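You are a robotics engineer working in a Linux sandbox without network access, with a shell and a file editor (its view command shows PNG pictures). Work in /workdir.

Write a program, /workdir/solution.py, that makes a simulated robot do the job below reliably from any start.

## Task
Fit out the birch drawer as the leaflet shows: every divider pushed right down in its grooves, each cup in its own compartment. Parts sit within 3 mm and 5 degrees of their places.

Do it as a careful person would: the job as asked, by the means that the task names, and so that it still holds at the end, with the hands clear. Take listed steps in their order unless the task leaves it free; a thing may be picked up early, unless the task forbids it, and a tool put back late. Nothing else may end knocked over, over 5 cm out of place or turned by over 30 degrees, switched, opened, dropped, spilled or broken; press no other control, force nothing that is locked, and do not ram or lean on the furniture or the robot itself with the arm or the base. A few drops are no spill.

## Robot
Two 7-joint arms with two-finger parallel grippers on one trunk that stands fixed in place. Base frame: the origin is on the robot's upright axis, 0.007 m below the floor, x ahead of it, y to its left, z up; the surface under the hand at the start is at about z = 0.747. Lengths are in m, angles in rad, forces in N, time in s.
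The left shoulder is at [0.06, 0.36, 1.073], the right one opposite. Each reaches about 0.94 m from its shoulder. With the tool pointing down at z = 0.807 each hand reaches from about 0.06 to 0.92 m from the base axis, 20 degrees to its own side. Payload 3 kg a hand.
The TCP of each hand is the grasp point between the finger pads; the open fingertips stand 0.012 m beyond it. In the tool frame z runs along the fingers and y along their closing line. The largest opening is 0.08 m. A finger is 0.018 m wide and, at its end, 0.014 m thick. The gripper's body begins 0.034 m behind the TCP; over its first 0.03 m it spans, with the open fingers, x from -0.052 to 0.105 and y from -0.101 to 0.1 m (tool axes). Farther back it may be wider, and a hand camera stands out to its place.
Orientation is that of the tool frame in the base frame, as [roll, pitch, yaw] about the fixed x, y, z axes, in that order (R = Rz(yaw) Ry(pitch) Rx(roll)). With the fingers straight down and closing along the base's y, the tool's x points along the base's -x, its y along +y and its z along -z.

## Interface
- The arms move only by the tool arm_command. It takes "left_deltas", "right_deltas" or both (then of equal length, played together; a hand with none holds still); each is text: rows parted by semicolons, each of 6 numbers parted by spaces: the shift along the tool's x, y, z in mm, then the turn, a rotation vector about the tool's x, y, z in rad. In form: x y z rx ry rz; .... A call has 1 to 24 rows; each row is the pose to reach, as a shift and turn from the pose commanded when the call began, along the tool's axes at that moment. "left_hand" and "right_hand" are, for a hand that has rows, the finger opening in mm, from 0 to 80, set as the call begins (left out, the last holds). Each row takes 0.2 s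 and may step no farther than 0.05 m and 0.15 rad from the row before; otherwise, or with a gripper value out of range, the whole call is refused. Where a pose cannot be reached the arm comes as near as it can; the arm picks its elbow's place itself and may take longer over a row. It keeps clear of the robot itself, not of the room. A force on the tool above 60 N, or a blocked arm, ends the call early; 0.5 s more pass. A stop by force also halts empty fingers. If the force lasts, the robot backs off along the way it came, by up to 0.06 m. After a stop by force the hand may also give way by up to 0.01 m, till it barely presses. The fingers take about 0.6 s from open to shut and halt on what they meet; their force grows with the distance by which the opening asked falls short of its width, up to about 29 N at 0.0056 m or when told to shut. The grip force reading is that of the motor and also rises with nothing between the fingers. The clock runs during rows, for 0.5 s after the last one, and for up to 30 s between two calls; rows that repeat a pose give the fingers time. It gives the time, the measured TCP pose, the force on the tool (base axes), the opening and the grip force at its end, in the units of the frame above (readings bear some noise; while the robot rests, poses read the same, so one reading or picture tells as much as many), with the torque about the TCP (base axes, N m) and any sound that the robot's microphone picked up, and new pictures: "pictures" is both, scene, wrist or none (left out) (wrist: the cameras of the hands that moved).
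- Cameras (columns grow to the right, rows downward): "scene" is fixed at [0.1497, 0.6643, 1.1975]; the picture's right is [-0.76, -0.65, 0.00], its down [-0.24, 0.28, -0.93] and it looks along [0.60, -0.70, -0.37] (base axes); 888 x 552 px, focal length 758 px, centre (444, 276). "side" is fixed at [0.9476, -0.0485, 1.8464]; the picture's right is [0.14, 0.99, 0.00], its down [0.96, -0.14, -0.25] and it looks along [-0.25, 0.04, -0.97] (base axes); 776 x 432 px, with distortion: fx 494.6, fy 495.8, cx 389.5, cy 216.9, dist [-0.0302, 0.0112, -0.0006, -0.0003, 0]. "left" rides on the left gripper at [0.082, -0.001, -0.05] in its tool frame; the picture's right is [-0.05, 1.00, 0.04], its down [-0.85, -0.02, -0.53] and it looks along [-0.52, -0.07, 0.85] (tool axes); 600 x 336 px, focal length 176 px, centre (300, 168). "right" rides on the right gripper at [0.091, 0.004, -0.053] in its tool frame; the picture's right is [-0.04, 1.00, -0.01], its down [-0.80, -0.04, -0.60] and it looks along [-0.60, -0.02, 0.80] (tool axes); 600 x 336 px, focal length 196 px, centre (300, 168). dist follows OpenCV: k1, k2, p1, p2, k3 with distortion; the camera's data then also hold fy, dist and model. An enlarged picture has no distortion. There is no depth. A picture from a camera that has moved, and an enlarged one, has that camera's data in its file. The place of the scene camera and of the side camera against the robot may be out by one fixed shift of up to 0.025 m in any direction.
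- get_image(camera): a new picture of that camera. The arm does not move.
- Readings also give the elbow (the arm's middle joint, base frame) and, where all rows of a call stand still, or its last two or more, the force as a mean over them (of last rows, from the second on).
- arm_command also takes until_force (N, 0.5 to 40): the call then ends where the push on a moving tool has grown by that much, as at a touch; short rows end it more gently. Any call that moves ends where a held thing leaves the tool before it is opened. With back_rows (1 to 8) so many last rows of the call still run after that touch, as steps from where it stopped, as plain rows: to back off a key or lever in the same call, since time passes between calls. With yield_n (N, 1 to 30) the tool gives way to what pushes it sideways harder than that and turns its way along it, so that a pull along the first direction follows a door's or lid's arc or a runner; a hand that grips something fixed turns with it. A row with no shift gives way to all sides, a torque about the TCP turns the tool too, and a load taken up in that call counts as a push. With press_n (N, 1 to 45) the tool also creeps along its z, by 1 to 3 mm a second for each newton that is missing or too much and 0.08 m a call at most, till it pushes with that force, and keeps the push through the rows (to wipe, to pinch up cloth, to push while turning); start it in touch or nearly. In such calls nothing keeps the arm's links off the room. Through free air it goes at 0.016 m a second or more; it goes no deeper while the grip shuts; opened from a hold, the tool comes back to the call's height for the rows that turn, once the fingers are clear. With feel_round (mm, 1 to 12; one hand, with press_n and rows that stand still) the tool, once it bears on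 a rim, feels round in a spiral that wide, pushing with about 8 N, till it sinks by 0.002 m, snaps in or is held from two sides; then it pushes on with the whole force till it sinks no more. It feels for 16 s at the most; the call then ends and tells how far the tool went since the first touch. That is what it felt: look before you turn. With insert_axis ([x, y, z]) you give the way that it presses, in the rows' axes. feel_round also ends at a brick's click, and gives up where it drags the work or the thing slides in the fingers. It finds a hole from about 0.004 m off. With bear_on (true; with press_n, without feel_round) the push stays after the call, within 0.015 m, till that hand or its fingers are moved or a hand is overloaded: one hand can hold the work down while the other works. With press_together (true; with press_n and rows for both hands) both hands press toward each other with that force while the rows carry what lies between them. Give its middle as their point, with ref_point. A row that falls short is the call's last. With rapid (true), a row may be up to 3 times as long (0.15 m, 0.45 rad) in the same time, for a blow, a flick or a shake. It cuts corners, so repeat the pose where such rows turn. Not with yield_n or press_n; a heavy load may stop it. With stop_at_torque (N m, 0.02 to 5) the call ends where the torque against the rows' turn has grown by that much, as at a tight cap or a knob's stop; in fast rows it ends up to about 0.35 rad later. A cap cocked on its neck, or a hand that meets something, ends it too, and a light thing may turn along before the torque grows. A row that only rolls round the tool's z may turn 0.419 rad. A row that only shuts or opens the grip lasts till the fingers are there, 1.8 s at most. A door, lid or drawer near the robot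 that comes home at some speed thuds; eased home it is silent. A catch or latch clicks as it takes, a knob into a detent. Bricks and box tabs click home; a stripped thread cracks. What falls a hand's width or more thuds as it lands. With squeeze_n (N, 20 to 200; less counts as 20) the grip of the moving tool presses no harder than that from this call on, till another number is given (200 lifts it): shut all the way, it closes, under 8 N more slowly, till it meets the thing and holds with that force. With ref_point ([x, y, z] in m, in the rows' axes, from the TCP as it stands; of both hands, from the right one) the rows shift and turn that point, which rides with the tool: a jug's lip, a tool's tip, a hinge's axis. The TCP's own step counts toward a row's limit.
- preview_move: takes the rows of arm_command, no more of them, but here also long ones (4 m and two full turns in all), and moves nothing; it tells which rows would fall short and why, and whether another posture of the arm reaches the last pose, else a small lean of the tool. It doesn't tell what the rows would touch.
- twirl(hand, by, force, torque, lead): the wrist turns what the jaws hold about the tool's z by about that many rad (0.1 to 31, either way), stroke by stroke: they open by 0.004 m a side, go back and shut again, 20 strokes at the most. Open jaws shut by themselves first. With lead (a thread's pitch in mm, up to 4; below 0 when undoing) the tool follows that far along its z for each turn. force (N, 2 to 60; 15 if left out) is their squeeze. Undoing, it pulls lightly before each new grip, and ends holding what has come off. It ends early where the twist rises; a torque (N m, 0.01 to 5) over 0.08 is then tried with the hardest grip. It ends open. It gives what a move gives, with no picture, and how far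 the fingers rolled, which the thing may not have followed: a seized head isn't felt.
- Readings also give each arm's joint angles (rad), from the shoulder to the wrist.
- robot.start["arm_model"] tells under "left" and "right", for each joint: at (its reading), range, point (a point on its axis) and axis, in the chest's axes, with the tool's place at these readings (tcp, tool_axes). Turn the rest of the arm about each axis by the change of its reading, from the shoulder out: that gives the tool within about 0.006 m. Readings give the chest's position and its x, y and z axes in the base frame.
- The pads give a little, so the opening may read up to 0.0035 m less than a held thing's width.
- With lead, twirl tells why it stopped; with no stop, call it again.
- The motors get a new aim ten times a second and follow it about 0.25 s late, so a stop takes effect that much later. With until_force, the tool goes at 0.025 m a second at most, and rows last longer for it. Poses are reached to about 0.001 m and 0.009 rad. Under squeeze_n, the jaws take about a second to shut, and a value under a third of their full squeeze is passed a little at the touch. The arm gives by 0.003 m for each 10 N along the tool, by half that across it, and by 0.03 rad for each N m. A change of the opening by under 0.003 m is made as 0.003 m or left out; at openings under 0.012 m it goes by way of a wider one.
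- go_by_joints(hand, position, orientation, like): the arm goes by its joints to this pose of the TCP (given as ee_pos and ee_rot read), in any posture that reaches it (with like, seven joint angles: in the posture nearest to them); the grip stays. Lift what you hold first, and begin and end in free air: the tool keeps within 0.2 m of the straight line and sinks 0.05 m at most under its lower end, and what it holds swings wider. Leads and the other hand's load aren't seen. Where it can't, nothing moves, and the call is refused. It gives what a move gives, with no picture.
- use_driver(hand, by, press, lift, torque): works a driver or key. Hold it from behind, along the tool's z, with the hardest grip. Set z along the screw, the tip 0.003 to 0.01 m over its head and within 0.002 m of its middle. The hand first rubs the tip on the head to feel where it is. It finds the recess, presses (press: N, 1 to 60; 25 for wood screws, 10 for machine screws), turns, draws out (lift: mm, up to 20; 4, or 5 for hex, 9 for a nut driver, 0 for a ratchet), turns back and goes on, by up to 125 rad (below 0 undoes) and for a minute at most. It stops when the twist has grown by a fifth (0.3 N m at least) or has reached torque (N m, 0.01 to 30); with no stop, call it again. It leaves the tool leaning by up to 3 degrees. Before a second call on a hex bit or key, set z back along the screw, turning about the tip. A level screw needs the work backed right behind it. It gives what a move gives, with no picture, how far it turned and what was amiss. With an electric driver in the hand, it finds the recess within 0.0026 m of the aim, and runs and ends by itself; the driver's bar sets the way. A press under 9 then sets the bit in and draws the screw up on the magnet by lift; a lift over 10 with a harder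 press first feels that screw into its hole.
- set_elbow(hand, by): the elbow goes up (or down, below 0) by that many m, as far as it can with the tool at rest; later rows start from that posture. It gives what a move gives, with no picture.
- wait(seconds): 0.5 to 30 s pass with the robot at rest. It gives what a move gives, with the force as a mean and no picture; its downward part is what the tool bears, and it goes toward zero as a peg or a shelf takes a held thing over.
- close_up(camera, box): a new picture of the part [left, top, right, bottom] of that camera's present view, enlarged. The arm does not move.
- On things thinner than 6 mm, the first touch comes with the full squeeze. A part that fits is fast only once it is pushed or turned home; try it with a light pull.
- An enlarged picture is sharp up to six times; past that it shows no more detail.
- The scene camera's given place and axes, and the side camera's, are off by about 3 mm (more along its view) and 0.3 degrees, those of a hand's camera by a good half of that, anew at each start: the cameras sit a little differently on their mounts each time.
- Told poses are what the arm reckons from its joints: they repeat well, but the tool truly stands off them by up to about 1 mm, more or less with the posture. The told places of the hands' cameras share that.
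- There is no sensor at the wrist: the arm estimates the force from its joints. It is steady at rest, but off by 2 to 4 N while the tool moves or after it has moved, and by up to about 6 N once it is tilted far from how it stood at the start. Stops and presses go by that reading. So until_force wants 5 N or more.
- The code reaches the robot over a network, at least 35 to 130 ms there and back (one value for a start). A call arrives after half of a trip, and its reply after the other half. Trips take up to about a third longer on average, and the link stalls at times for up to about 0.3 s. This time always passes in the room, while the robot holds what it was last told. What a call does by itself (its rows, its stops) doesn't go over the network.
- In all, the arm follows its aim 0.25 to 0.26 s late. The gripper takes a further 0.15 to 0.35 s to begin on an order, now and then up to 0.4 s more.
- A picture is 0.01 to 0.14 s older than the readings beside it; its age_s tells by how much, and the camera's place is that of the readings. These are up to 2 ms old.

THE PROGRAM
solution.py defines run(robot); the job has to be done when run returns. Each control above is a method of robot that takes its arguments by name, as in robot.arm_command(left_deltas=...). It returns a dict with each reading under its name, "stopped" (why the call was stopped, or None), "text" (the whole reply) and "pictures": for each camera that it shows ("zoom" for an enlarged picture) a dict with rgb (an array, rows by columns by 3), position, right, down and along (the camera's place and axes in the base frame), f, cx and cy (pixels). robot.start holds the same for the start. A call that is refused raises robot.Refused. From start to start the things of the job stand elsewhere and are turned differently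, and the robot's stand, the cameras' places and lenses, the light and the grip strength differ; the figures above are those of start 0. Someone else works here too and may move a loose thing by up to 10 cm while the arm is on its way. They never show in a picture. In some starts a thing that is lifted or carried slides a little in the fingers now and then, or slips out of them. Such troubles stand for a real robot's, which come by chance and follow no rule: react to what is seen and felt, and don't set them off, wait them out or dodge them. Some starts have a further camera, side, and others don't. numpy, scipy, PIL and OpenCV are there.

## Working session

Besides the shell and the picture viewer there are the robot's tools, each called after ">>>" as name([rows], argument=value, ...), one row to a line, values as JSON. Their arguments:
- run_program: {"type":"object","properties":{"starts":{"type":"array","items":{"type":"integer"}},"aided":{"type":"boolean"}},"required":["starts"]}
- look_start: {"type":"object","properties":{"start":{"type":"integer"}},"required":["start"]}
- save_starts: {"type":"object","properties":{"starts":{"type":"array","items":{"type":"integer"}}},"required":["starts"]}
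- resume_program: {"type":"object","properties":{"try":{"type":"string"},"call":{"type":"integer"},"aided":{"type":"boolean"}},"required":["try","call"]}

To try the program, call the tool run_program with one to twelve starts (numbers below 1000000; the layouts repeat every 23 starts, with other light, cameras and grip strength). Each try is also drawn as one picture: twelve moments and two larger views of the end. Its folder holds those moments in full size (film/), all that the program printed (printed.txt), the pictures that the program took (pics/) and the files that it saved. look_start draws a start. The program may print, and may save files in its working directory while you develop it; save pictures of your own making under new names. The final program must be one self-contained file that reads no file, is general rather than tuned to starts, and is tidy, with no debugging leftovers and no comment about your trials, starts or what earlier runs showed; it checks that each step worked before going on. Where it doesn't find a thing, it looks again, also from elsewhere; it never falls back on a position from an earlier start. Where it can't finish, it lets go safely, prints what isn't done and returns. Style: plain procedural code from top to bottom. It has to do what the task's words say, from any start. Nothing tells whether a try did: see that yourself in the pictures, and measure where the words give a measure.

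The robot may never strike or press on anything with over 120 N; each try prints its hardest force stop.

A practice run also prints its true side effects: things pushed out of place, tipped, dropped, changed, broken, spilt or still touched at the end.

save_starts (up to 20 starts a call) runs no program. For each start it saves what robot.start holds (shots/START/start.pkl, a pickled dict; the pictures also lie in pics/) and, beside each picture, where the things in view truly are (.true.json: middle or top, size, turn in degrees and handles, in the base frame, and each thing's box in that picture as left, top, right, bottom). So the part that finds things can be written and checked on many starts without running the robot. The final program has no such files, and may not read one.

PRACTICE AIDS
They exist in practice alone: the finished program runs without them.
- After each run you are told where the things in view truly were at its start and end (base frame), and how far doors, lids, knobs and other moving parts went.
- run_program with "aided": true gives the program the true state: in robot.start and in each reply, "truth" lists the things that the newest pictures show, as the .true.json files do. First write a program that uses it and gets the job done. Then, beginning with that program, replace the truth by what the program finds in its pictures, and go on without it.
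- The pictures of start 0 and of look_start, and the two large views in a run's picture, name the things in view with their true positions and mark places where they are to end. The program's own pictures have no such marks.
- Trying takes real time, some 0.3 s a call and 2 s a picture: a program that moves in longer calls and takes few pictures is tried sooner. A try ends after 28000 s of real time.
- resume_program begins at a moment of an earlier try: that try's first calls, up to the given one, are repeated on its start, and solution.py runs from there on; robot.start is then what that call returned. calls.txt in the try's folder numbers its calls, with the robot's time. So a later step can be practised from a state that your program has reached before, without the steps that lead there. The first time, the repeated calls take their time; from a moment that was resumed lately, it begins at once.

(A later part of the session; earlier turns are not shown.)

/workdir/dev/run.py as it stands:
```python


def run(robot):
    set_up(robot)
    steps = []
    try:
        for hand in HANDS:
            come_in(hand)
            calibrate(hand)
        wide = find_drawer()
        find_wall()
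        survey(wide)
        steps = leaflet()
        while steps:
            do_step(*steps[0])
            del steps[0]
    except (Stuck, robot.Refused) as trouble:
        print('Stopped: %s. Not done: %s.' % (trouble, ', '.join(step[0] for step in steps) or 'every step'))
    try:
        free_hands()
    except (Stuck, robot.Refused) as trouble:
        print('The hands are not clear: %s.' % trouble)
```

```bash
cd /workdir && cat dev/final.sh && ls src dev && wc -l src/*.py dev/run.py && cat /tmp/o1 | tail -30
```

```text
#!/bin/bash
# the finished program: no logs
cd /workdir && cat src/*.py dev/run.py | grep -v '^ *log(' > solution.py; python3 -c "import ast;ast.parse(open('/workdir/solution.py').read())"; wc -l solution.py
dev:
a.png
a1.png
a2.png
a3.png
a4.png
a5.png
a6.png
a7.png
a8.png
anyg.py
b1.png
b2.png
b3.png
b4.png
b5.png
b6.png
b7.png
b8.png
base.py
bd.sh
bg.py
build.sh
bundle.py
cache
cache.py
cases.py
col.py
cupdrop.py
debug.py
depths.py
drawers.pkl
drops.py
ed.py
ev.sh
f.sh
fallen.py
farcup.py
final.sh
first.py
fk.py
found69.pkl
found70.pkl
found71.pkl
found72.pkl
found74.pkl
found75.pkl
found76.pkl
found77.pkl
found78.pkl
found79.pkl
found80.pkl
found97.pkl
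found_042_start138_182.pkl
found_042_start138_43.pkl
found_042_start138_552.pkl
found_042_start139_226.pkl
found_042_start139_59.pkl
found_042_start139_646.pkl
found_042_start140_431.pkl
found_042_start140_44.pkl
found_042_start141_83.pkl
found_042_start142_200.pkl
found_042_start142_50.pkl
found_042_start142_527.pkl
found_042_start142_978.pkl
found_042_start149_466.pkl
found_042_start149_57.pkl
found_042_start149_842.pkl
ft.py
ft.sh
jt.py
lane.py
lane2.py
lanedrop.py
lib.py
ln.sh
m.png
m2.png
mont.py
p.sh
plantest.py
probe1.py
probe10.py
probe11.py
probe12.py
probe14.py
probe2.py
probe3.py
probe4.py
probe5.py
probe6.py
probe7.py
probe8.py
probe9.py
push.py
q.sh
r.sh
rb.sh
rec.py
rec2.py
rec3.py
resurvey.py
run.py
show.py
showfound.py
sp.py
spans.py
state.py
sub.py
t1.py
t10.py
t11.py
t12.py
t13.py
t14.py
t15.py
t16.py
t17.py
t18.py
t186.py
t19.py
t2.py
t20.py
t21.py
t22.py
t23.py
t24.py
t25.py
t26.py
t27.py
t28.py
t29.py
t3.py
t30.py
t31.py
t32.py
t4.py
t5.py
t6.py
t7.py
t8.py
t9.py
tr.py
truepose.py
util.py
why.py

src:
00_head.py
10_motion.py
20_vision.py
30_look.py
40_plan.py
50_work.py
80_setup.py
   66 src/00_head.py
  222 src/10_motion.py
  321 src/20_vision.py
  470 src/30_look.py
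  232 src/40_plan.py
  548 src/50_work.py
   15 src/80_setup.py
   22 dev/run.py
 1896 total
285 393 short  stan 0.45/0.03 lyin 0.00/0.04 fall 0.00/0.11 sunk 0.00/0.00 42s
285 229 short  stan 0.00/0.01 lyin 0.00/0.04 fall 0.43/0.10 sunk 0.00/0.00 41s
285 528 short  stan 0.42/0.00 lyin 0.00/0.09 fall 0.35/0.13 sunk 0.00/0.00 40s
276 492 short  stan 0.00/0.10 lyin 0.42/0.04 fall 0.42/0.00 sunk 0.00/0.00 44s
276 730 short  stan 0.00/0.00 lyin 0.35/0.00 fall 0.35/0.25 sunk 0.00/0.00 41s
279 350 short  stan 0.00/0.07 lyin 0.37/0.13 fall 0.41/0.26 sunk 0.00/0.00 42s
279 609 short  stan 0.00/0.00 lyin 0.00/0.00 fall 0.28/0.17 sunk 0.00/0.00 38s
279 755 short  stan 0.00/0.00 lyin 0.31/0.19 fall 0.32/0.21 sunk 0.00/0.00 41s
282 231 short  stan 0.00/0.17 lyin 0.00/0.00 fall 0.38/0.00 sunk 0.00/0.00 42s
282 696 short  stan 0.00/0.00 lyin 0.00/0.00 fall 0.29/0.00 sunk 0.00/0.00 42s
283 226 short  stan 0.00/0.00 lyin 0.33/0.08 fall 0.36/0.06 sunk 0.00/0.00 66s
283 226 cup  stan 0.47/0.03 lyin 0.00/0.00 fall 0.49/0.30 sunk 0.00/0.00 66s
283 395 short  stan 0.00/0.00 lyin 0.39/0.13 fall 0.39/0.21 sunk 0.00/0.00 40s
284 244 short  stan 0.00/0.00 lyin 0.42/0.25 fall 0.42/0.19 sunk 0.00/0.00 46s
284 559 short  stan 0.30/0.00 lyin 0.00/0.00 fall 0.31/0.17 sunk 0.00/0.00 43s
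```

```bash
cd /workdir && bash dev/final.sh && python3 -m pyflakes solution.py; sed -n 1,620p solution.py
```

```text
1859 solution.py
from functools import cache, partial
from itertools import permutations

import cv2
import numpy as np
from numpy.linalg import inv, norm
from scipy.ndimage import gaussian_filter
from scipy.spatial import ConvexHull
from scipy.spatial.distance import cdist
from scipy.spatial.transform import Rotation

UP = np.array([0.0, 0.0, 1.0])
HANDS = ('left', 'right')

# The arms.
UPPER_ARM, FOREARM, FOREARM_KINK, WRIST_BACK, WRIST_OUT = 0.327, 0.393, 0.21, 0.207, 0.088
STRETCH = 0.716
ARM_STIFFNESS, HARDEST_PUSH = 3300, 56
ROLL_MIDDLE, ROLL_SPAN = {'left': -0.785, 'right': 0.785}, 2.75

# Balls (x, y, z, radius) round the fingers, the hand, its camera and the wrist, in the tool's axes.
HAND_BALLS = np.array([[0, 45, 0, 15], [0, -45, 0, 15], [0, 80, -60, 38], [0, -80, -60, 38], [-35, 0, -60, 25], [95, 0, -65, 38],
                       [0, 0, -140, 60], [0, 0, -250, 70]]) / 1000

# The edges of a shut finger that its camera sees, in the tool's axes.
FINGER_EDGES = np.array([[[9, 2, 9.54], [9, 13, 9.54]], [[9, 9.4, -4], [9, 9.4, 8.5]], [[9, 14.29, -4], [9, 14.29, 8.5]],
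                         [[-9, 1, -5.48], [-9, 5.5, -5.48]], [[-7, 8.46, -5.48], [7, 8.46, -5.48]]]) / 1000

# About how high the work lies; the true height is measured.
TABLE = 0.747

# Nothing is put down nearer to the robot than this.
NEAREST = 0.34

# The kit at its nominal size; the real size is this times a measured scale.
DRAWER_DEPTH, DRAWER_WIDTH, DRAWER_HEIGHT, WALL, FLOOR = 0.264, 0.404, 0.061, 0.012, 0.006
THICK, HEIGHT = 0.010, 0.045
GROOVE_WIDTH, GROOVE_DEPTH = 0.0116, 0.0035
LENGTH = {'rail': 0.385, 'grooved': 0.167, 'short': 0.073}
COLUMN, ROW = 0.078, 0.040
RAIL_X, GROOVED_X, BACK_X = 0.047, -0.039, 0.086
RACK_FLOOR, RACK_TOP = 0.006, 0.016
CUP_RADIUS, CUP_WALL, CUP_HEIGHT = 0.029, 0.0032, 0.062
LEAFLET_WIDTH, LEAFLET_HEIGHT, LEAFLET_FOOT, LEAFLET_LEAN = 0.42, 0.307, 0.005, np.pi / 6

# How much wider than a thing the fingers open to take it and to let it go.
TAKING_PLAY = {'rail': 0.010, 'grooved': 0.016, 'short': 0.014, 'cup': 0.018}
LEAVING_PLAY = {'rail': 0.012, 'grooved': 0.012, 'short': 0.010, 'cup': 0.012}

# Where a board can be taken, counted from its middle.
GRIP_OFFSETS = {'rail': (0, 0.022, 0.058, 0.078, 0.098, 0.136, 0.158, 0.18), 'grooved': (0.02, 0.058), 'short': (0, 0.012, 0.022, 0.028)}

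COUNT = {'rail': 1, 'grooved': 4, 'short': 7, 'cup': 3}
HUES = (80, 80, 12)
BLUENESS = {'red cup': -0.36, 'white cup': -0.03, 'blue cup': 0.24}

S = {}


class Setback(Exception):
    """A step went wrong and can be tried again after a fresh look."""


class Stuck(Exception):
    """The job cannot go on."""


# ---------------------------------------------------------------- poses

def turn(vector):
    return Rotation.from_rotvec(vector).as_matrix()


def pose(position, axes=np.eye(3)):
    T = np.zeros(np.shape(position)[:-1] + (4, 4))
    T[..., :3, :3], T[..., :3, 3], T[..., 3, 3] = axes, position, 1
    return T


def upright(x, y, z, yaw):
    return pose([x, y, z], turn(UP * yaw))


def carry(T, points):
    return np.asarray(points, float) @ T[:3, :3].T + T[:3, 3]


def shifted(T, shift):
    return pose(T[:3, 3] + shift, T[:3, :3])


def at_height(T, z):
    return shifted(T, UP * (z - T[2, 3]))


def yaw_of(T):
    return np.arctan2(T[1, 0], T[0, 0])


def wrap(angle, period=2 * np.pi):
    return (angle + period / 2) % period - period / 2


def gap(A, B):
    """Shift and turn that lead from pose A to pose B, in A's axes."""
    D = inv(A) @ B
    return D[:3, 3], Rotation.from_matrix(D[:3, :3]).as_rotvec()


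def between(A, B, share):
    shift, spin = gap(A, B)
    return A @ pose(shift * share, turn(spin * share))


def tool_axes(yaw, pitch=0.0, roll=0.0):
    """Fingers down, the camera facing along yaw; a positive pitch lifts the camera."""
    angles = np.stack(np.broadcast_arrays(yaw, roll, pitch), -1)
    return Rotation.from_euler('ZXY', angles).as_matrix() * [-1, 1, -1]


# ---------------------------------------------------------------- arms

def other(hand):
    return HANDS[hand == 'left']


def side_of(hand):
    return 1 if hand == 'left' else -1


def posture(hand, T):
    """For a tool pose, or a stack of them: the way from shoulder to wrist, its length, and the last joint's roll."""
    z = T[..., :3, 2]
    arm = T[..., :3, 3] - WRIST_BACK * z - S['shoulder'][hand]
    inward = (arm * z).sum(-1, keepdims=True) * z - arm
    inward /= norm(inward, axis=-1, keepdims=True)
    arm += WRIST_OUT * inward
    roll = np.arctan2((inward * T[..., :3, 1]).sum(-1), (inward * T[..., :3, 0]).sum(-1))
    return arm, norm(arm, axis=-1), wrap(roll - ROLL_MIDDLE[hand]) + ROLL_MIDDLE[hand]


def bend(hand, T):
    """The sine of the angle by which the tool points under the line of the forearm."""
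    arm, distance, _ = posture(hand, T)
    corner = np.arccos(np.minimum((distance ** 2 + FOREARM ** 2 - UPPER_ARM ** 2) / (2 * distance * FOREARM), 1))
    dip = corner + FOREARM_KINK - np.arcsin(arm[..., 2] / distance)
    outward = (T[..., :2, 2] * arm[..., :2]).sum(-1) / norm(arm[..., :2], axis=-1)
    return -outward * np.sin(dip) - T[..., 2, 2] * np.cos(dip)


def wall_room(T):
    """How far hand and wrist keep from the wall."""
    plane = S['wall'] @ T
    return (plane[..., :3] @ HAND_BALLS[:, :3].T - HAND_BALLS[:, 3]).min(-1) + plane[..., 3]


def off_wall(T, room):
    return shifted(T, S['wall'][:3] * max(room - wall_room(T), 0))


def reaches(hand, T, stretch=STRETCH):
    arm, distance, roll = posture(hand, T)
    free = (arm[..., 2] + S['shoulder'][hand][2] > S['table'] + 0.14) & (T[..., 2, 2] < -0.35) & (wall_room(T) > 0.008)
    return (0.26 < distance) & (distance < stretch) & (abs(roll - ROLL_MIDDLE[hand]) < ROLL_SPAN) & free


def tool(hand):
    reading = S['reading']
    return pose(reading[hand + '_ee_pos'], Rotation.from_euler('xyz', reading[hand + '_ee_rot']).as_matrix())


def opening(hand):
    return S['reading'][hand + '_grip_width']


def load(hand):
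    return S['reading'][hand + '_force'][2]


def send(hand, poses, width=None, touching=False, **options):
    """One call with a row for each pose. True if all rows ran."""
    aim = S['aim'][hand]
    rows = []
    for T in poses:
        shift, spin = gap(aim, T)
        rows.append(' '.join('%.5f' % v for v in np.r_[shift * 1000, spin]))
    if width is not None:
        options[hand + '_hand'] = float(np.clip(width * 1000, 0, 80))
    options[hand + '_deltas'] = '; '.join(rows)
    reading = S['reading'] = S['robot'].arm_command(**options)
    whole = reading['stopped'] is None and 'out of reach' not in reading['text']
    S['overloads'][hand] = (S['overloads'][hand] + 1) * any(word in reading['text'] for word in ('passed its limit', 'was blocked'))
    if not whole or 'press_n' in options:
        S['aim'][hand], S['trust'][hand] = tool(hand), 0
    elif touching:
        S['aim'][hand] = poses[-1]
    else:
        # The commanded pose is not told: it is averaged from where the free arm comes to rest.
        astray = norm(gap(poses[-1], tool(hand))[0]) > 0.004
        S['trust'][hand] = 1 if astray else min(S['trust'][hand] + 1, 5)
        S['aim'][hand] = between(poses[-1], tool(hand), 1 / S['trust'][hand])
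    if S['overloads'][hand] == 3:
        raise Stuck('the %s arm is caught on something' % hand)
    return whole


def move(hand, *waypoints, step=0.045, rest=0, **options):
    """Straight lines through the waypoints, then `rest` rows at rest. True if it got there."""
    poses = [S['aim'][hand]]
    for T in waypoints:
        start = poses[-1]
        shift, spin = gap(start, T)
        count = max(1, int(np.ceil(max(norm(shift) / step, norm(spin) / 0.125))))
        poses += [between(start, T, (i + 1) / count) for i in range(count)]
    poses = poses[1:] + poses[-1:] * rest
    for first in range(0, len(poses), 24):
        if not send(hand, poses[first:first + 24], **options):
            return False
    return True


def come_in(hand):
    """A hand that starts far out to its side may hang beyond a low wall: it rises, and feels its way round to the front, elbow first."""
    start, shoulder = tool(hand), S['shoulder'][hand] * [1, 1, 0]
    x, y, _ = start[:3, 3] + [0.07, 0, 0] - shoulder
    if side_of(hand) * y < 0.25:
        return
    arc = [pose(shoulder + turn(UP * yaw) @ [np.hypot(x, y), 0, S['table'] + 0.45], start[:3, :3]) for yaw in np.linspace(np.arctan2(y, x), 0, 6)]
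    S['reading'] = S['robot'].set_elbow(hand=hand, by=-0.04)
    for goal in arc:
        move(hand, goal, until_force=15)
        if S['reading']['stopped']:
            raise Stuck('the %s hand cannot be brought to the table' % hand)


def twisted(hand):
    return abs(S['reading'][hand + '_joint angles'][2]) > 0.75


def straighten(hand, height):
    """Move by move the elbow drifts out, where there may be a wall, and the upper arm twists.
    This undoes both, the twist only in free air at that height. False if the arm was stopped."""
    x, y, _ = posture(hand, tool(hand))[0]
    if abs((S['reading'][hand + '_elbow'] - S['shoulder'][hand]) @ [-y, x, 0]) > 0.06 * np.hypot(x, y):
        S['reading'] = S['robot'].set_elbow(hand=hand, by=0.2)
    if not twisted(hand):
        return True
    if S['aim'][hand][2, 3] < height - 0.002 and not move(hand, at_height(S['aim'][hand], height)):
        return False
    reading = S['reading']
    joints = reading[hand + '_joint angles']
    like = [float(-side_of(hand) * np.arctan2(y, x)), float(joints[1] * np.cos(joints[2])), 0, *joints[3:]]
    try:
        S['reading'] = S['robot'].go_by_joints(hand=hand, position=reading[hand + '_ee_pos'], orientation=reading[hand + '_ee_rot'], like=like)
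    except S['robot'].Refused:
        return True
    S['aim'][hand], S['trust'][hand] = tool(hand), 0
    return S['reading']['stopped'] is None


def travel(hand, goal, height, rest=0, width=None):
    """Up to the height, across with the wrist turning the way its joint allows, and down to the goal."""
    start = S['aim'][hand]
    ends = [at_height(T, max(T[2, 3], height)) for T in (start, goal)]
    yaws, leans = [], []
    for T in ends:
        lean = Rotation.align_vectors([T[:3, 2]], [-UP])[0]
        yaw = yaw_of(pose(np.zeros(3), -lean.as_matrix().T @ T[:3, :3]))
        dx, dy, _ = T[:3, 3] - S['shoulder'][hand]
        unwound = np.arctan2(dy, dx) + posture(hand, T)[2]
        yaws.append(unwound + wrap(yaw - unwound))
        leans.append(lean.as_rotvec())
    sweep = np.hypot(yaws[1] - yaws[0], norm(leans[1] - leans[0]))
    count = max(1, int(np.ceil(max(norm(ends[1][:3, 3] - ends[0][:3, 3]) / 0.044, sweep / 0.115))))
    waypoints = ends[:1] if start[2, 3] < height - 0.002 else []
    for share in np.linspace(0, 1, count + 1)[1:]:
        position, yaw, lean = ((1 - share) * a + share * b for a, b in ([T[:3, 3] for T in ends], yaws, leans))
        waypoints.append(off_wall(pose(position, turn(lean) @ tool_axes(yaw)), 0.025))
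    while straighten(hand, height):
        leg = 3 if twisted(hand) else 8
        if len(waypoints) < leg + 4:
            return move(hand, *waypoints, goal, rest=rest, width=width)
        if not move(hand, *waypoints[:leg], width=width, touching=True):
            break
        del waypoints[:leg]
    return False


# ---------------------------------------------------------------- shapes

def grooved_line(start, end, grooves):
    """Corners from start to end, with grooves cut to the left at these distances from the middle."""
    start, end = np.array(start), np.array(end)
    along = (end - start) / norm(end - start)
    deep = np.array([-along[1], along[0]]) * GROOVE_DEPTH
    corners = [start]
    for at in sorted(grooves):
        near, far = ((start + end) / 2 + along * (at + side * GROOVE_WIDTH / 2) for side in (-1, 1))
        corners += [near, near + deep, far + deep, far]
    return corners


def ring(corners, z):
    points = np.c_[corners, np.full(len(corners), z)]
    return np.stack([points, np.roll(points, -1, 0)], 1)


def prism(corners, bottom, top):
    low, high = ring(corners, bottom), ring(corners, top)
    return np.concatenate([high, low, np.stack([low[:, 0], high[:, 0]], 1)])


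def rectangle(x, y):
    return np.array([[-x, -y], [x, -y], [x, y], [-x, y]])


def make_shapes():
    """Edges and solid boxes of each kind of thing, about the middle of its underside."""
    columns, rows = COLUMN * np.array([-1.5, -0.5, 0.5, 1.5]), ROW * np.array([-1, 0, 1])
    shapes = {}
    for kind, grooves in (('rail', columns), ('grooved', rows), ('short', np.zeros(0))):
        x, y = LENGTH[kind] / 2, THICK / 2
        corners = grooved_line([-x, -y], [x, -y], grooves) + [[x, -y]] + grooved_line([x, y], [-x, y], grooves) + [[-x, y]]
        starts, ends = np.r_[-x, grooves + GROOVE_WIDTH / 2], np.r_[grooves - GROOVE_WIDTH / 2, x]
        boxes = [[[a, -y, 0], [b, y, HEIGHT]] for a, b in zip(starts, ends)]
        boxes.append([[-x, GROOVE_DEPTH - y, 0], [x, y - GROOVE_DEPTH, HEIGHT]])
        shapes[kind] = {'edges': prism(corners, 0, HEIGHT), 'boxes': np.array(boxes)}

    a, b, top = DRAWER_DEPTH / 2, DRAWER_WIDTH / 2, DRAWER_HEIGHT
    x, y = a - WALL, b - WALL
    sides = np.r_[GROOVED_X + rows, RAIL_X]
    inner = (grooved_line([-x, -y], [-x, y], columns) + grooved_line([-x, y], [x, y], sides)
             + grooved_line([x, y], [x, -y], columns) + grooved_line([x, -y], [-x, -y], -sides))
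    boxes = [[[-a, -b, 0], [a, b, FLOOR]]]
    for side in (-1, 1):
        boxes.append([[side * (x + GROOVE_DEPTH), -b, 0], [side * a, b, top]])
        boxes.append([[-a, side * (y + GROOVE_DEPTH), 0], [a, side * b, top]])
        for u, v in zip(np.r_[-b, columns + GROOVE_WIDTH / 2], np.r_[columns - GROOVE_WIDTH / 2, b]):
            boxes.append([[side * x, u, 0], [side * a, v, top]])
        for u, v in zip(np.r_[-a, sides + GROOVE_WIDTH / 2], np.r_[sides - GROOVE_WIDTH / 2, a]):
            boxes.append([[u, side * y, 0], [v, side * b, top]])
    outer = prism(rectangle(a, b), 0, top)
    shapes['drawer'] = {'edges': np.concatenate([outer, prism(inner, FLOOR, top)]), 'boxes': np.sort(boxes, 1)}

    angles = np.linspace(0, 2 * np.pi, 48, endpoint=False)
    circle = np.c_[np.cos(angles), np.sin(angles)]
    rings = ((CUP_RADIUS, CUP_HEIGHT), (CUP_RADIUS - CUP_WALL, CUP_HEIGHT), (CUP_RADIUS - 0.0006, 0.0006))
    shapes['cup'] = {'edges': np.concatenate([ring(circle * radius, z) for radius, z in rings]),
                     'boxes': np.array([[[-u, -v, 0], [u, v, CUP_HEIGHT]] for u, v in circle[2:11:2] * CUP_RADIUS])}

    y, z = LEAFLET_WIDTH / 2, LEAFLET_HEIGHT
    shapes['leaflet'] = {'edges': np.roll(ring([[-y, 0], [y, 0], [y, z], [-y, z]], 0), 1, 2), 'boxes': np.array([[[0, -y, 0], [0.1, y, z]]])}
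    return shapes


SHAPES = make_shapes()


def shape(kind, scale=None):
    scale = 1 if kind == 'leaflet' else scale or S['scale']
    return SHAPES[kind]['edges'] * scale, SHAPES[kind]['boxes'] * scale


def skin(kind, count=300):
    """Points all over a thing's hull, and the normals there."""
    hull = ConvexHull(shape(kind)[0][:, 0])
    triangles = hull.points[hull.simplices]
    areas = np.cumsum(norm(np.cross(*np.diff(triangles, axis=1).swapaxes(0, 1)), axis=1))
    pick = np.searchsorted(areas, (np.arange(count) + 0.5) / count * areas[-1])
    shares = np.diff(np.sort(np.outer(np.arange(count), [0.7549, 0.5698]) % 1), prepend=0, append=1)
    return (shares[..., None] * triangles[pick]).sum(1), hull.equations[pick, :3]


def along_edges(edges, counts):
    """So many evenly spread points on each edge, and the edge's direction at each."""
    index = np.repeat(np.arange(len(edges)), counts)
    share = (np.arange(len(index)) - np.repeat(np.cumsum(counts) - counts, counts) + 0.5) / counts[index]
    run = (edges[:, 1] - edges[:, 0])[index]
    return edges[index, 0] + run * share[:, None], run / norm(run, axis=1, keepdims=True)


def finger_boxes(width):
    parts = ((0, 0.0145, -0.007, 0.0105), (0.005, 0.021, -0.017, -0.008), (0.011, 0.027, -0.035, -0.017))
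    return np.sort([[[-0.0095, side * (width / 2 + inner), back], [0.0095, side * (width / 2 + outer), front]]
                    for side in (-1, 1) for inner, outer, back, front in parts], 1)


def hand_boxes(width):
    """Boxes round all that the hand hides from its camera, in the tool's axes."""
    body = [[[-0.022, -0.102, -0.11], [0.022, 0.102, -0.034]], [[-0.052, -0.018, -0.08], [-0.022, 0.018, -0.034]]]
    return np.concatenate([body, finger_boxes(width) + [[-0.001], [0.001]]])


# ---------------------------------------------------------------- pictures

def eye_of(picture):
    axes = Rotation.from_matrix(np.c_[picture['right'], picture['down'], picture['along']]).as_matrix()
    return pose(picture['position'], axes)


def project(view, points):
    """Pixel places of points, counted so that the first pixel's middle is 0."""
    local = carry(inv(view['eye']), points)
    return local[..., :2] / np.maximum(local[..., 2:], 1e-4) * view['f'] + view['centre'] - 0.5


def in_frame(view, pixels, margin=0):
    return ((pixels > margin) & (pixels < np.array(view['image'].shape[1::-1]) - 1 - margin)).all(-1)


def read_pixels(image, pixels):
    flat = np.clip(pixels, -10, 10000).astype(np.float32).reshape(len(pixels), -1, 2)
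    values = cv2.remap(image, flat, None, cv2.INTER_LINEAR, borderMode=cv2.BORDER_REPLICATE)
    return values.reshape(pixels.shape[:-1] + image.shape[2:])


def solid(thing):
    return thing['T'], shape(thing['kind'])[1]


def free_sight(view, points, solids):
    """The share of the way to each point that is clear of the camera's own hand and the solids."""
    share = np.ones(len(points))
    for T, boxes in list(solids) + view['blinds']:
        eye = carry(inv(T), view['eye'][:3, 3])
        rays, met = carry(inv(T), points) - eye + 1e-12, np.arange(len(points))
        for group in (np.array([[boxes[:, 0].min(0), boxes[:, 1].max(0)]]), boxes):
            low, high = ((bound - eye).T[..., None] / rays[met].T[:, None] for bound in (group[:, 0] + 0.0001, group[:, 1] - 0.0001))
            enter, leave = np.minimum(low, high).max(0), np.maximum(low, high).min(0)
            first = np.where((enter < leave) & (leave > 0), enter, 1).min(0)
            met, first = met[first < 1], first[first < 1]
        share[met] = np.minimum(share[met], first)
    return share


def hidden(view, points, solids):
    return free_sight(view, points, solids) < 1


def depth_map(view, solids):
    """For every second pixel: how deep, up to a metre, the view is free."""
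    v, u = np.mgrid[:view['image'].shape[0]:2, :view['image'].shape[1]:2] + 0.5
    rays = np.c_[(np.c_[u.ravel(), v.ravel()] - view['centre']) / view['f'], np.ones(u.size)]
    return free_sight(view, carry(view['eye'], rays), solids).reshape(u.shape)


def hues(view, colours):
    """The cells, by redness, blueness and brightness, of these colours; the drawer's own is the same for both cameras."""
    logs = np.log((colours + 1) / S['camera'][view['hand']]['tint'])
    cells = np.clip(logs @ [[25, 0, 1], [-25, -25, 1], [0, 25, 1]] + [30, 30, 9], 0, np.subtract(HUES, 1))
    return np.ravel_multi_index(np.moveaxis(cells.astype(int), -1, 0), HUES)


def edge_field(image, blur=0.8):
    """Edges as doubled directions (cos, sin), nearly 1 long on the crest of any clear edge."""
    image = cv2.GaussianBlur(image, (0, 0), blur)
    gx, gy = (cv2.Scharr(image, cv2.CV_32F, *order) / 32 for order in ((1, 0), (0, 1)))
    field = np.dstack([(gx * gx - gy * gy).sum(2), (2 * gx * gy).sum(2)])
    power = norm(field, axis=2) + 1e-9
    strength = np.sqrt(power)
    crest = cv2.dilate(strength, np.ones((3, 3), np.uint8))
    weight = (strength / crest) ** 2 * strength / (strength + 2.5)
    return (field * (weight / power)[..., None]).astype(np.float32)


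def doubled(directions):
    """Doubled direction of the normal to lines with these directions."""
    angle = 2 * np.arctan2(directions[..., 1], directions[..., 0])
    return -np.stack([np.cos(angle), np.sin(angle)], -1)


def detect(views, outline, z, centre, half, yaws, pitch, count=1, solids=()):
    """Best places (score, x, y, yaw) for a level outline at height z, within `half` of the centre."""
    radius = int(norm(outline[..., :2], axis=2).max() / pitch) + 2
    xs, ys = (c + pitch * np.arange(-int(h / pitch) - radius, int(h / pitch) + radius + 1) for c, h in zip(centre, half))
    grid = np.dstack(np.broadcast_arrays(xs[None], ys[:, None], z))
    total, number = 0, 0.2
    for view in views:
        pixels, rays = project(view, grid), view['eye'][:3, 3] - grid
        coarse = grid[::3, ::3]
        seen = in_frame(view, pixels[::3, ::3], 4)
        seen[seen] = ~hidden(view, coarse[seen], solids)
        weight = (cv2.resize(seen.astype(np.float32), grid.shape[1::-1]) > 0.9) * (rays[..., 2] / norm(rays, axis=2)) ** 4
        shrink = pitch * view['f'] / rays[0, 0, 2]
        image = cv2.GaussianBlur(np.float32(view['image']), (0, 0), 0.3 * shrink if shrink > 1.3 else 0.1)
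        total += edge_field(read_pixels(image, pixels), 0.6) * (weight * read_pixels(view['unclaimed'], pixels))[..., None]
        number += weight
    field = (total / number[..., None]).astype(np.float32)

    lengths = norm(outline[:, 1] - outline[:, 0], axis=1)
    counts = np.ceil(lengths / (0.25 * pitch)).astype(int)
    points, directions = along_edges(outline, counts)
    weights = np.repeat(lengths / counts, counts)
    lengthwise = np.abs(directions[:, 0]) > 0.707
    best, best_yaw = np.zeros((2, len(ys) - 2 * radius, len(xs) - 2 * radius))
    for yaw in yaws:
        R = turn(UP * yaw)
        cells = np.rint(points @ R.T / pitch).astype(int) + radius
        score = 1
        for group in (lengthwise, ~lengthwise):
            kernel = np.zeros((2 * radius + 1, 2 * radius + 1, 2), np.float32)
            marks = doubled(directions[group] @ R.T) * (weights[group] / weights[group].sum())[:, None]
            np.add.at(kernel, (cells[group, 1], cells[group, 0]), marks)
            score = score * np.maximum(cv2.matchTemplate(field, kernel, cv2.TM_CCORR) + 0.02, 0)
        best_yaw[score > best] = yaw
        best = np.maximum(best, score)
    rows, columns = np.nonzero(best == cv2.dilate(best, np.ones((5, 5), np.uint8)))
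    order = np.argsort(-best[rows, columns])[:count]
    return [(np.sqrt(best[r, c]), xs[c + radius], ys[r + radius], best_yaw[r, c]) for r, c in zip(rows[order], columns[order])]


def visible_marks(view, edges, T, solids, spacing=4.0):
    """Points and directions, a few pixels apart, on those edges of a thing at T that the view shows."""
    lengths = norm(edges[:, 1] - edges[:, 0], axis=1)
    nearest = norm(carry(T, edges.mean(1)) - view['eye'][:3, 3], axis=1)
    counts = np.clip(lengths * view['f'] / nearest / spacing + 0.3, 1, 250).astype(int)
    points, directions = along_edges(edges, counts)
    pixels = project(view, carry(T, points))
    stride = norm(project(view, carry(T, points + directions * np.repeat(lengths / np.maximum(counts, 1), counts)[:, None])) - pixels, axis=1)
    keep = in_frame(view, pixels, 4) & (np.diff(np.floor(np.cumsum(np.minimum(stride / spacing, 1))), prepend=0) > 0)
    keep[keep] = ~hidden(view, carry(T, points[keep]), solids)
    return points[keep], directions[keep]


def find_edges(view, points, directions, reach):
    """For points on edges: how far off, in pixels, the picture has edges, how strong they are,
    and by how many pixels each point's edge moves with the point."""
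    pixels = project(view, points)
    tangent = project(view, points + 1e-4 * directions) - pixels
    tangent /= norm(tangent, axis=1, keepdims=True) + 1e-12
    normal = tangent[:, ::-1] * [-1, 1]
    slope = np.stack([((project(view, points + 1e-5 * axis) - pixels) * normal).sum(1) / 1e-5 for axis in np.eye(3)], 1)
    steps = np.arange(-reach - 1.5, reach + 1.6, 0.5)
    spots = pixels[:, None, None] + steps[:, None, None] * normal[:, None, None] + np.array([[-1.2], [0], [1.2]]) * tangent[:, None, None]
    profile = read_pixels(view['smooth'], spots).mean(2)
    rise = norm(profile[:, 2:] - profile[:, :-2], axis=2)
    before, here, after = rise[:, :-2], rise[:, 1:-1], rise[:, 2:]
    crest = (here > before) & (here >= after) & (here > 2.0)
    offsets = steps[2:-2] + 0.25 * (after - before) / np.maximum(2 * here - before - after, 1e-6)
    return np.where(crest, offsets, 0), np.where(crest, here, 0), slope


def fit_edges(views, edges, boxes, T, give, reach=3.0, solids=()):
    """Moves a shape from T till its edges lie on those in the views. `give` tells how far it may
    shift and turn along its own axes, and grow. Gives pose, growth and the share of edges found."""
    give = np.array(give, float) + 1e-9
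    moved, growth, share = np.zeros(7), 1.0, 0.0
    for width in (reach, max(0.6 * reach, 1.5), 1.5, 1.0):
        offsets, strengths, slopes = [], [], []
        for view in views:
            points, directions = visible_marks(view, edges * growth, T, list(solids) + [(T, boxes * growth)])
            if len(points):
                offset, strength, slope = find_edges(view, carry(T, points), directions @ T[:3, :3].T, np.ceil(2 * width))
                slope = slope @ T[:3, :3]
                offsets.append(offset)
                strengths.append(strength)
                slopes.append(np.c_[slope, np.cross(points, slope), (points * slope).sum(1)])
        if sum(map(len, offsets)) < 12:
            return T, growth, 0.0
        offsets, strengths, J = np.vstack(offsets), np.vstack(strengths), np.vstack(slopes) * give
        trust = strengths / (strengths + 6)
        step, each = np.zeros(7), np.arange(len(J))
        for _ in range(5):
            misses = offsets - (J @ step)[:, None]
            merit = trust / (1 + (misses / width) ** 2) ** 2
            pick = merit.argmax(1)
            weight = merit[each, pick] * 4 / width ** 2
            step = np.linalg.solve(J.T @ (J * weight[:, None]) + np.eye(7), J.T @ (weight * offsets[each, pick]) - moved)
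        moved += step
        T = T @ pose((step * give)[:3], turn((step * give)[3:6]))
        growth *= 1 + step[6] * give[6]
        share = ((np.abs(misses) < 0.9) & (strengths > 2.5)).any(1).mean()
    return T, growth, share


def agreement(view, T, points, directions, shifts=0):
    """For each mark of a thing at T: nearly 1 where the view has an edge that runs its way."""
    tangents = project(view, carry(T, points + 1e-4 * directions)) - project(view, carry(T, points))
    return (read_pixels(view['field'], project(view, carry(T, points + shifts))) * doubled(tangents)).sum(-1)


def best_shift(views, edges, boxes, T, shifts, solids=()):
    """The score and the pose, among T shifted along its own axes, whose edges lie best on those in the views."""
    total, count = np.zeros(len(shifts)), 1e-9
    for view in views:
        points, directions = visible_marks(view, edges, T, list(solids) + [(T, boxes)], spacing=8.0)
        if len(points):
            total, count = total + agreement(view, T, points, directions, shifts[:, None]).sum(1), count + len(points)
    return total.max() / count, T @ pose(shifts[total.argmax()])


def softened(view, blur):
    return dict(view, field=cv2.GaussianBlur(view['field'], (0, 0), blur))


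def read_chart(view, chart, points):
    """What a chart of every second pixel holds for each point, given in the camera's axes; 0 for those out of sight."""
    depth, (rows, columns) = np.maximum(points[..., 2, :], 1e-4), view['depth'].shape
    u, v = ((points[..., k, :] / depth * view['f'] + view['centre'][k]).astype(int) // 2 for k in (0, 1))
    seen = (u >= 0) & (u < columns) & (v >= 0) & (v < rows)
    cells = (v * columns + u) * seen
    return view[chart].take(cells) * (seen & (depth < view['depth'].take(cells) + 0.002))


def lattice(halves, step):
    axes = [np.arange(-round(half / step), round(half / step) + 1) * step for half in halves]
    return np.stack(np.meshgrid(*axes), -1).reshape(-1, 3)


# ---------------------------------------------------------------- looking

def parked(hand):
    """Beside the drawer, and far enough out for the elbow to stay over the shoulder."""
    return off_wall(pose([0.46, side_of(hand) * max(side_of(hand) * S['home'][1] + 0.43, 0.34), 0.98], tool_axes(0)), 0.06)


def park(hand):
    for _ in range(3):
        if norm(gap(S['aim'][hand], parked(hand))[0]) < 0.02 or travel(hand, parked(hand), S['table'] + 0.18):
            return
python3.13: No module named pyflakes
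```

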